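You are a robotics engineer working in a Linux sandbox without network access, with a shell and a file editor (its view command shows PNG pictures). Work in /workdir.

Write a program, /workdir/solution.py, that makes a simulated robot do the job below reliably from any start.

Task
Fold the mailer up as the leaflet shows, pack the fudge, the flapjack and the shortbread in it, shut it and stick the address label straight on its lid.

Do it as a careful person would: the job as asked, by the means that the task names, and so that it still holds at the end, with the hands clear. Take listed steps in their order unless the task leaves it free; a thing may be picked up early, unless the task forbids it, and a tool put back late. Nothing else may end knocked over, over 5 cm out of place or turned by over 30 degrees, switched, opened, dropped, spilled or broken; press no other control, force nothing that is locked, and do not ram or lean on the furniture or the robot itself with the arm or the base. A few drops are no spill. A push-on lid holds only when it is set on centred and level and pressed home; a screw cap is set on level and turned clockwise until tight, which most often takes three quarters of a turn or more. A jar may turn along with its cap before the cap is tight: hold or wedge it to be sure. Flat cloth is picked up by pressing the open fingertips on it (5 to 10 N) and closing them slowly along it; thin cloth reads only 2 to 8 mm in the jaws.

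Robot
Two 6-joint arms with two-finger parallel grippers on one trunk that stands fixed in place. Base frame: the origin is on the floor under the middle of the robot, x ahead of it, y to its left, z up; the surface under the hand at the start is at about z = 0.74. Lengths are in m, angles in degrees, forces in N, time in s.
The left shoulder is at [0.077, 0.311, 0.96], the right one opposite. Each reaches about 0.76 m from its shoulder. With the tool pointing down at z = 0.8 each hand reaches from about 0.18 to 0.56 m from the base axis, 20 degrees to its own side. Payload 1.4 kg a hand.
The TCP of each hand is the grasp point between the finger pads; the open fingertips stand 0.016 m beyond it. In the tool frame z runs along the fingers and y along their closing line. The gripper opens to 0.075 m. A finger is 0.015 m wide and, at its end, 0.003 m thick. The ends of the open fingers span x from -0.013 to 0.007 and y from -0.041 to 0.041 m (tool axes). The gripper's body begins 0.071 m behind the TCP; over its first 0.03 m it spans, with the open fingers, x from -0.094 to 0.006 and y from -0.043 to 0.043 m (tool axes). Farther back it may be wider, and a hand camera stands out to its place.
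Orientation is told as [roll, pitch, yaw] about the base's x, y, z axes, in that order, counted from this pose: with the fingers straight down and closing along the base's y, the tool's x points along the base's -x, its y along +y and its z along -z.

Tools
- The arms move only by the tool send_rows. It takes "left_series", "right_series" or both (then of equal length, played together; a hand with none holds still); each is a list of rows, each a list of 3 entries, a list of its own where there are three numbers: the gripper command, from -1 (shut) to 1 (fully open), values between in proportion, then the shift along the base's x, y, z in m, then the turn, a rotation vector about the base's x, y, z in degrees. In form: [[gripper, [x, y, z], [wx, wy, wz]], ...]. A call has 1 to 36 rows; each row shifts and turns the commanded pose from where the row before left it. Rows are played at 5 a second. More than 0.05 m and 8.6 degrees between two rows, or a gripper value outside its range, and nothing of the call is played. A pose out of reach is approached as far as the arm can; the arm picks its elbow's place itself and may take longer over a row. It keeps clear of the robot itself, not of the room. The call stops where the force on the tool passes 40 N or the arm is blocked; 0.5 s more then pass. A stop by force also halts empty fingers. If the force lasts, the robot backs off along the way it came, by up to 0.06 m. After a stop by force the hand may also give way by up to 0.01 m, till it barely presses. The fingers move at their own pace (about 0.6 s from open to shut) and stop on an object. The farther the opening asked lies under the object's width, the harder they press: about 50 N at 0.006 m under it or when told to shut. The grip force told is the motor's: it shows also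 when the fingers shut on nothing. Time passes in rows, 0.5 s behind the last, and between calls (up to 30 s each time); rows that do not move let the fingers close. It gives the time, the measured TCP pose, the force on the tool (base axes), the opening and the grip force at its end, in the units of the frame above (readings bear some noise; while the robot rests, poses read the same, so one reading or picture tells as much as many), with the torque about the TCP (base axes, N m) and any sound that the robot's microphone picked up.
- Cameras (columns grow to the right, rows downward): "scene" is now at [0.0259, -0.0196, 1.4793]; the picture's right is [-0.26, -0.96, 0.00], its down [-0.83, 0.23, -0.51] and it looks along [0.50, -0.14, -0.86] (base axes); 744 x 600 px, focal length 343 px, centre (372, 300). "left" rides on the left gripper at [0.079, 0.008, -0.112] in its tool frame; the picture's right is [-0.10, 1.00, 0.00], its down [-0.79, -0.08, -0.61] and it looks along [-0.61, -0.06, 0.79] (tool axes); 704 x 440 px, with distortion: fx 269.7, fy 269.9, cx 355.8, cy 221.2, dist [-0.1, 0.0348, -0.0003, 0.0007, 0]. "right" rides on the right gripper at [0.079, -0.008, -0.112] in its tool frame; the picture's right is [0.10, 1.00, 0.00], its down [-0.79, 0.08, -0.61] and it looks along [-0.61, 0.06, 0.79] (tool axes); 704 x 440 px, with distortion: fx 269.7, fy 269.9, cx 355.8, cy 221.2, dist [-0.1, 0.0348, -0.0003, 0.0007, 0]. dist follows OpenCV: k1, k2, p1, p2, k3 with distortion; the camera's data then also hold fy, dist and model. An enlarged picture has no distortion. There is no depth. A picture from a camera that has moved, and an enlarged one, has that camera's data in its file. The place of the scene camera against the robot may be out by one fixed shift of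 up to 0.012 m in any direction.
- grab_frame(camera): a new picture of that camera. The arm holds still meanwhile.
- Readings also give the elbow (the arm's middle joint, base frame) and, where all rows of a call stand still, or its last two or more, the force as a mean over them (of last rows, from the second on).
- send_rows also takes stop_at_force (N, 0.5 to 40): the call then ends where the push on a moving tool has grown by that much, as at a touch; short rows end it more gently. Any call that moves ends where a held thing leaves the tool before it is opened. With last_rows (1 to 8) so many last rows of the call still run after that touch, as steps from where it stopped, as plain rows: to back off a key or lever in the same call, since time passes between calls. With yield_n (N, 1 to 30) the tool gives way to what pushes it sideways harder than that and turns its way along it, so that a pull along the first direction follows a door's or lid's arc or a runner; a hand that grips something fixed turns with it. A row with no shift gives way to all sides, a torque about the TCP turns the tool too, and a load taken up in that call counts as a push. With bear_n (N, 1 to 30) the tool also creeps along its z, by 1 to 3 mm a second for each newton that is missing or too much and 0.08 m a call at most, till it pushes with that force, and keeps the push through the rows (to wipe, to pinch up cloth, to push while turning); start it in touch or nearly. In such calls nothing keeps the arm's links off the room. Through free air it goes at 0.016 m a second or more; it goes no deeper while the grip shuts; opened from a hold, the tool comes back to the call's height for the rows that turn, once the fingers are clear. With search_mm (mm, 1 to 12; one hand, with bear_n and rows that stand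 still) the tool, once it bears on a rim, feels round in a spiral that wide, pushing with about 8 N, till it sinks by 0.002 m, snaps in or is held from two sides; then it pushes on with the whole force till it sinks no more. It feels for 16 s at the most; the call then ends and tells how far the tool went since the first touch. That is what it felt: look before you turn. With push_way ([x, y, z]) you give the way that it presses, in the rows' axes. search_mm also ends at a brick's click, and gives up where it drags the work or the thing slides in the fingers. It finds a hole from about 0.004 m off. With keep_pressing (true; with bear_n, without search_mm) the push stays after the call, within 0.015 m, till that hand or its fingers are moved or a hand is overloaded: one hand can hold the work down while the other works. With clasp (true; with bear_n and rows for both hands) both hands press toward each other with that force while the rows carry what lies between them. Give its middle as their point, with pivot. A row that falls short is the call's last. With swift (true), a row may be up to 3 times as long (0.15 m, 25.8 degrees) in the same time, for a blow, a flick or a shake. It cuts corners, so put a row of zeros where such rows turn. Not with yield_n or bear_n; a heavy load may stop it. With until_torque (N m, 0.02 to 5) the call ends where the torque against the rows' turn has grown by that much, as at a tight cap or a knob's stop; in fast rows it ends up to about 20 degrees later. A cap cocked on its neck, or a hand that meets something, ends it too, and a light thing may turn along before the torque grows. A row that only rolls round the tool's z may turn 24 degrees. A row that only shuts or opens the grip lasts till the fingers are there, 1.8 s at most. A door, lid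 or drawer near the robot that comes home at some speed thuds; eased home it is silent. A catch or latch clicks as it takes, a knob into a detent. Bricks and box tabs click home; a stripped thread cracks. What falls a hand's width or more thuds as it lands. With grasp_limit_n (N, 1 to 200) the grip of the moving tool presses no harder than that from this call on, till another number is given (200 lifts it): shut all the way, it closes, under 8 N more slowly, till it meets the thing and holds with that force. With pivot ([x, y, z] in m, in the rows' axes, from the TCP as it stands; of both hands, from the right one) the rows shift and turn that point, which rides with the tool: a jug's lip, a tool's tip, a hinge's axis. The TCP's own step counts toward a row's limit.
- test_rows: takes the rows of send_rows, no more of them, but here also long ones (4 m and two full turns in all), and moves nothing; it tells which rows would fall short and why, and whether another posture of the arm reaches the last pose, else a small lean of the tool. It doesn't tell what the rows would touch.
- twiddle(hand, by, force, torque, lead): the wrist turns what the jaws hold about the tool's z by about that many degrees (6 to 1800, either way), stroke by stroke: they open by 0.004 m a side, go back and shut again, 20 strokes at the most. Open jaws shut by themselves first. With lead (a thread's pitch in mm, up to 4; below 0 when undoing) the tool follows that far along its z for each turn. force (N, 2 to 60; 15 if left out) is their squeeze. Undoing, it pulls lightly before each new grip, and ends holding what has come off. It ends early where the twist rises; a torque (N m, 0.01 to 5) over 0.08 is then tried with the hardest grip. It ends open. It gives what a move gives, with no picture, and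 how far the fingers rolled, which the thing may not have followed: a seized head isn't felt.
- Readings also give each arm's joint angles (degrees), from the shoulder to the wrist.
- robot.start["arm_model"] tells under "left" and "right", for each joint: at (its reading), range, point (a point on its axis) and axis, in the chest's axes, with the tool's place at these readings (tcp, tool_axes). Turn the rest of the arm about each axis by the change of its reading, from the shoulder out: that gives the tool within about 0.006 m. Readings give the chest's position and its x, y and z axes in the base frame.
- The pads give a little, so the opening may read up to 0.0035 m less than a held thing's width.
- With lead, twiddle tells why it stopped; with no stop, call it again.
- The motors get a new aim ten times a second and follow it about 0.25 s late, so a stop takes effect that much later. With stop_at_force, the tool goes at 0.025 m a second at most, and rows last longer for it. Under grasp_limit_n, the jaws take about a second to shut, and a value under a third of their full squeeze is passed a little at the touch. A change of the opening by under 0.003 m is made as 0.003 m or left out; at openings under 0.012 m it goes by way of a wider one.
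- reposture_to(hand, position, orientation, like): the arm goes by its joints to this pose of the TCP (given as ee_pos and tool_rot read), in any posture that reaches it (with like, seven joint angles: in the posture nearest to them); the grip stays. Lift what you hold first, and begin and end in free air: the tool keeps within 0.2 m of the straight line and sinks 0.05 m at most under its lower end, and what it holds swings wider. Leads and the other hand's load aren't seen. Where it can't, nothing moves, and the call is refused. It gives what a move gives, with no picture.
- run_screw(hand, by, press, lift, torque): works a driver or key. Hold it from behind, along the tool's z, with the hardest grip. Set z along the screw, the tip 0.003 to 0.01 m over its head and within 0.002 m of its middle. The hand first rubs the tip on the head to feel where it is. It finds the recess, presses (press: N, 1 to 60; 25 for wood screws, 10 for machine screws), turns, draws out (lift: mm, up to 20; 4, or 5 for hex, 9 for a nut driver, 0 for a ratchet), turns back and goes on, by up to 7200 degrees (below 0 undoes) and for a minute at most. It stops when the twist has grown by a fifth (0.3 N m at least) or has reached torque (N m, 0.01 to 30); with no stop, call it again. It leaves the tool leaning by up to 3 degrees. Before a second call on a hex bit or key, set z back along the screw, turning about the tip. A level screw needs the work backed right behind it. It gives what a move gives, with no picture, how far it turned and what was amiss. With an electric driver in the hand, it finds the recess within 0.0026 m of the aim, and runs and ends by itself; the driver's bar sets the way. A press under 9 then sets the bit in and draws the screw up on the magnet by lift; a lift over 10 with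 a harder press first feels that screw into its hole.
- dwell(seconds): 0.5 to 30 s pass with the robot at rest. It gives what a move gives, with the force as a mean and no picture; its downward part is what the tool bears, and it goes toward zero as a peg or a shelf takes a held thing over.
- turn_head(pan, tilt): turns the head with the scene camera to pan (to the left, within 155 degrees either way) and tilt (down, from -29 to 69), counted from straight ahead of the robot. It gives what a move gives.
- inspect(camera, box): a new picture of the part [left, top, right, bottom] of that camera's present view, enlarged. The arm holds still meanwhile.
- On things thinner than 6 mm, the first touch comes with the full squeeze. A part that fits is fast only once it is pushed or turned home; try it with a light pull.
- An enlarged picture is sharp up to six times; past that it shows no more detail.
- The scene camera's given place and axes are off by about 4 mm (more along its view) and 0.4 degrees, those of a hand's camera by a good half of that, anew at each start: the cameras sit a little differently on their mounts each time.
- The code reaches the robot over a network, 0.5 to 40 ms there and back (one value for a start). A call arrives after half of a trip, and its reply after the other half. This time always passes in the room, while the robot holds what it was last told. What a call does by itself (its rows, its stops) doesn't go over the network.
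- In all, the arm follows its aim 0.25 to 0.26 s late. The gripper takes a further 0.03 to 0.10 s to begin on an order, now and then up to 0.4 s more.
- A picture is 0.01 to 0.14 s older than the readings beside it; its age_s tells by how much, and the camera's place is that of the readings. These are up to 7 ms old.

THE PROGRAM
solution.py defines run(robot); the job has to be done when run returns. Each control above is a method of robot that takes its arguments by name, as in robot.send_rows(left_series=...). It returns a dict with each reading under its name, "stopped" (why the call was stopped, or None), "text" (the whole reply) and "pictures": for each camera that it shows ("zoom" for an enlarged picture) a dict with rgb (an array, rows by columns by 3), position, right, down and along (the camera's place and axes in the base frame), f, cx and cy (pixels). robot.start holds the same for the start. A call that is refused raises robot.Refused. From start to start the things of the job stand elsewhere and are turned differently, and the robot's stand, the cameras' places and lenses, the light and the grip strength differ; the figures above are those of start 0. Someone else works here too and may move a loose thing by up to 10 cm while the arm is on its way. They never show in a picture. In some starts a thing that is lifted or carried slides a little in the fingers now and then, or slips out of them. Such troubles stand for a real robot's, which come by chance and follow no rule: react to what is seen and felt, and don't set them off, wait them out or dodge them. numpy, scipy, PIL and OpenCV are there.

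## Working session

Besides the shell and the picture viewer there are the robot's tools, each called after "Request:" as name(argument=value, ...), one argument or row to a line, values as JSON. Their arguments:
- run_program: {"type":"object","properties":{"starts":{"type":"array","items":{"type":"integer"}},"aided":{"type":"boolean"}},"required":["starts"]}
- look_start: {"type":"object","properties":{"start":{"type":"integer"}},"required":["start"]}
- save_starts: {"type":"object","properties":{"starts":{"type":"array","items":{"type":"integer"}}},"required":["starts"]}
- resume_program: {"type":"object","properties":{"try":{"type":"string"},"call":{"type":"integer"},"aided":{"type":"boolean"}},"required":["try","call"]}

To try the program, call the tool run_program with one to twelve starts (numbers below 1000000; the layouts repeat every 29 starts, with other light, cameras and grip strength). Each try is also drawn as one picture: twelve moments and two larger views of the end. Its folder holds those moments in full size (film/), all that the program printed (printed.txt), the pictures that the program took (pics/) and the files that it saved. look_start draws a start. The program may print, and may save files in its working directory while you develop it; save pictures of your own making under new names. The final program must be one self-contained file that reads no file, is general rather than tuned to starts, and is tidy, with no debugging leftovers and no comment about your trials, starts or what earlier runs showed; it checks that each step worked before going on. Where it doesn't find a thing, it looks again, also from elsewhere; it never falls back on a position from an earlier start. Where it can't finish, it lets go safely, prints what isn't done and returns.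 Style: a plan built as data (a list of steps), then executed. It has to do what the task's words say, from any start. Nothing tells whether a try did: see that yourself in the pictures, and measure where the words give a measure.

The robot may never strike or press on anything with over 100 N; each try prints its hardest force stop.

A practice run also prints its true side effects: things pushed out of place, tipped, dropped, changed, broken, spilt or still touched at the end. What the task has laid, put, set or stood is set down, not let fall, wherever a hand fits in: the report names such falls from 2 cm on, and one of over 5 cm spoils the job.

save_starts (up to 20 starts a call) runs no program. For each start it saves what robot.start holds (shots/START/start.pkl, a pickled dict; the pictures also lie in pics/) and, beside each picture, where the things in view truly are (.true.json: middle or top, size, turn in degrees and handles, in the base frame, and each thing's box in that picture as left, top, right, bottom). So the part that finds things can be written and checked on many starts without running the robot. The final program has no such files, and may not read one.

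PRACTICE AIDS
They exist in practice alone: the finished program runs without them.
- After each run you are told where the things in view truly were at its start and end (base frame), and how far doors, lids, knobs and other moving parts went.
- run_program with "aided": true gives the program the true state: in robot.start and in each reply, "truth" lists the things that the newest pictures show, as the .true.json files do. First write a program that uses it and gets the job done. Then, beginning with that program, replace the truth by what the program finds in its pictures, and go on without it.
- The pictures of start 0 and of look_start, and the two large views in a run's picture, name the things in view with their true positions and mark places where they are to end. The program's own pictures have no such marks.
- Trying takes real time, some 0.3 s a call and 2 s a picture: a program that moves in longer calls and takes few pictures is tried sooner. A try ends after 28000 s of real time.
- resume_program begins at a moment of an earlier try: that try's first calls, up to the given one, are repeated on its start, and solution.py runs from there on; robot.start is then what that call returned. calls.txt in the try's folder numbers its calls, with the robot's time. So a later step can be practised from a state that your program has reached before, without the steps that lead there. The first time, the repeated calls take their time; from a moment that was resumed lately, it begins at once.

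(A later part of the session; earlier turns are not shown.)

View /workdir/runs/112_start210/film.png

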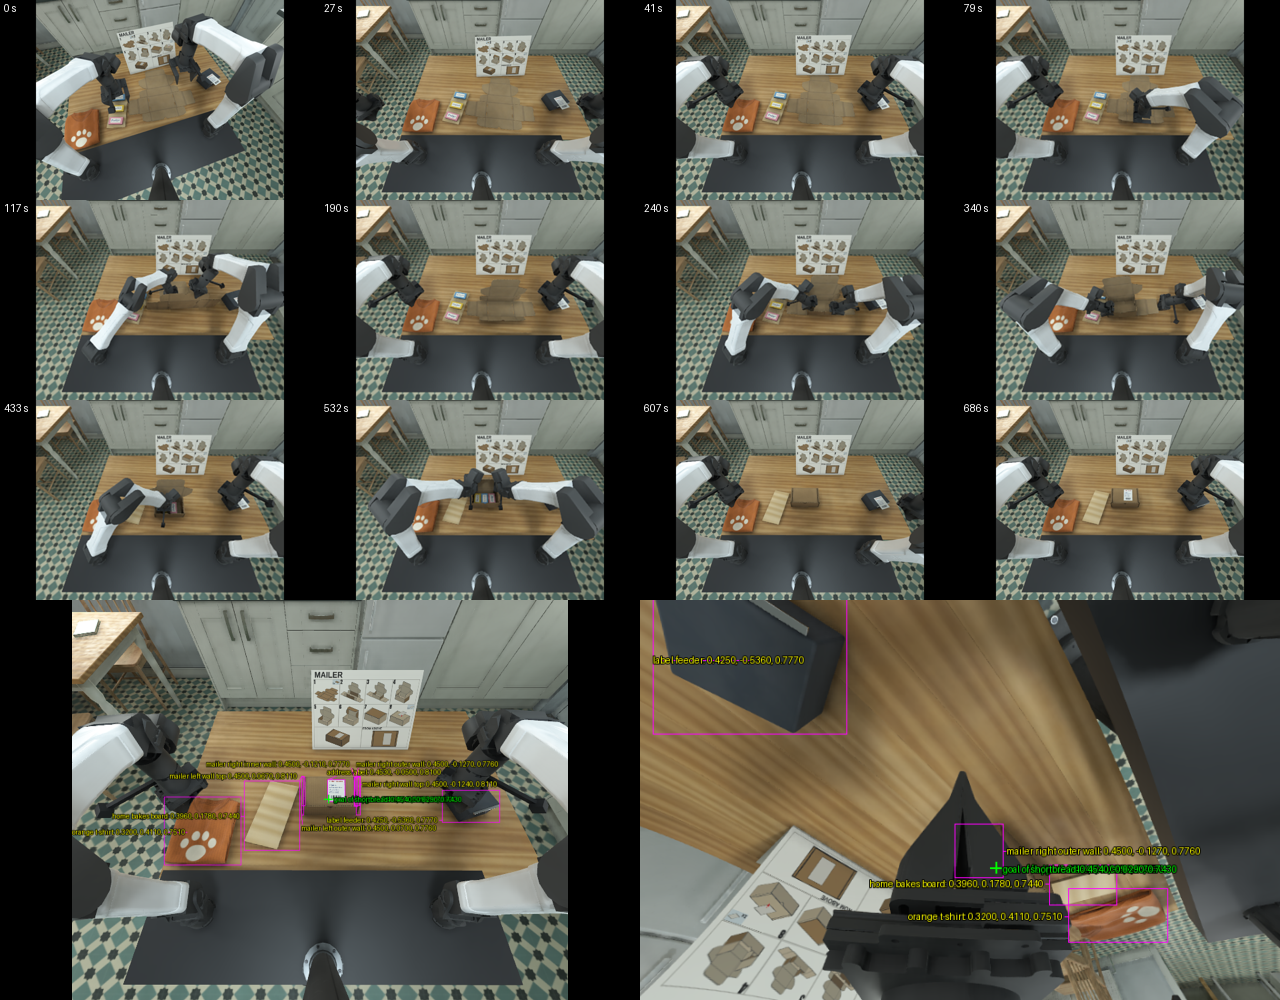

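```bash
cd /workdir; cp /tmp/final.py solution.py
```

```text
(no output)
```

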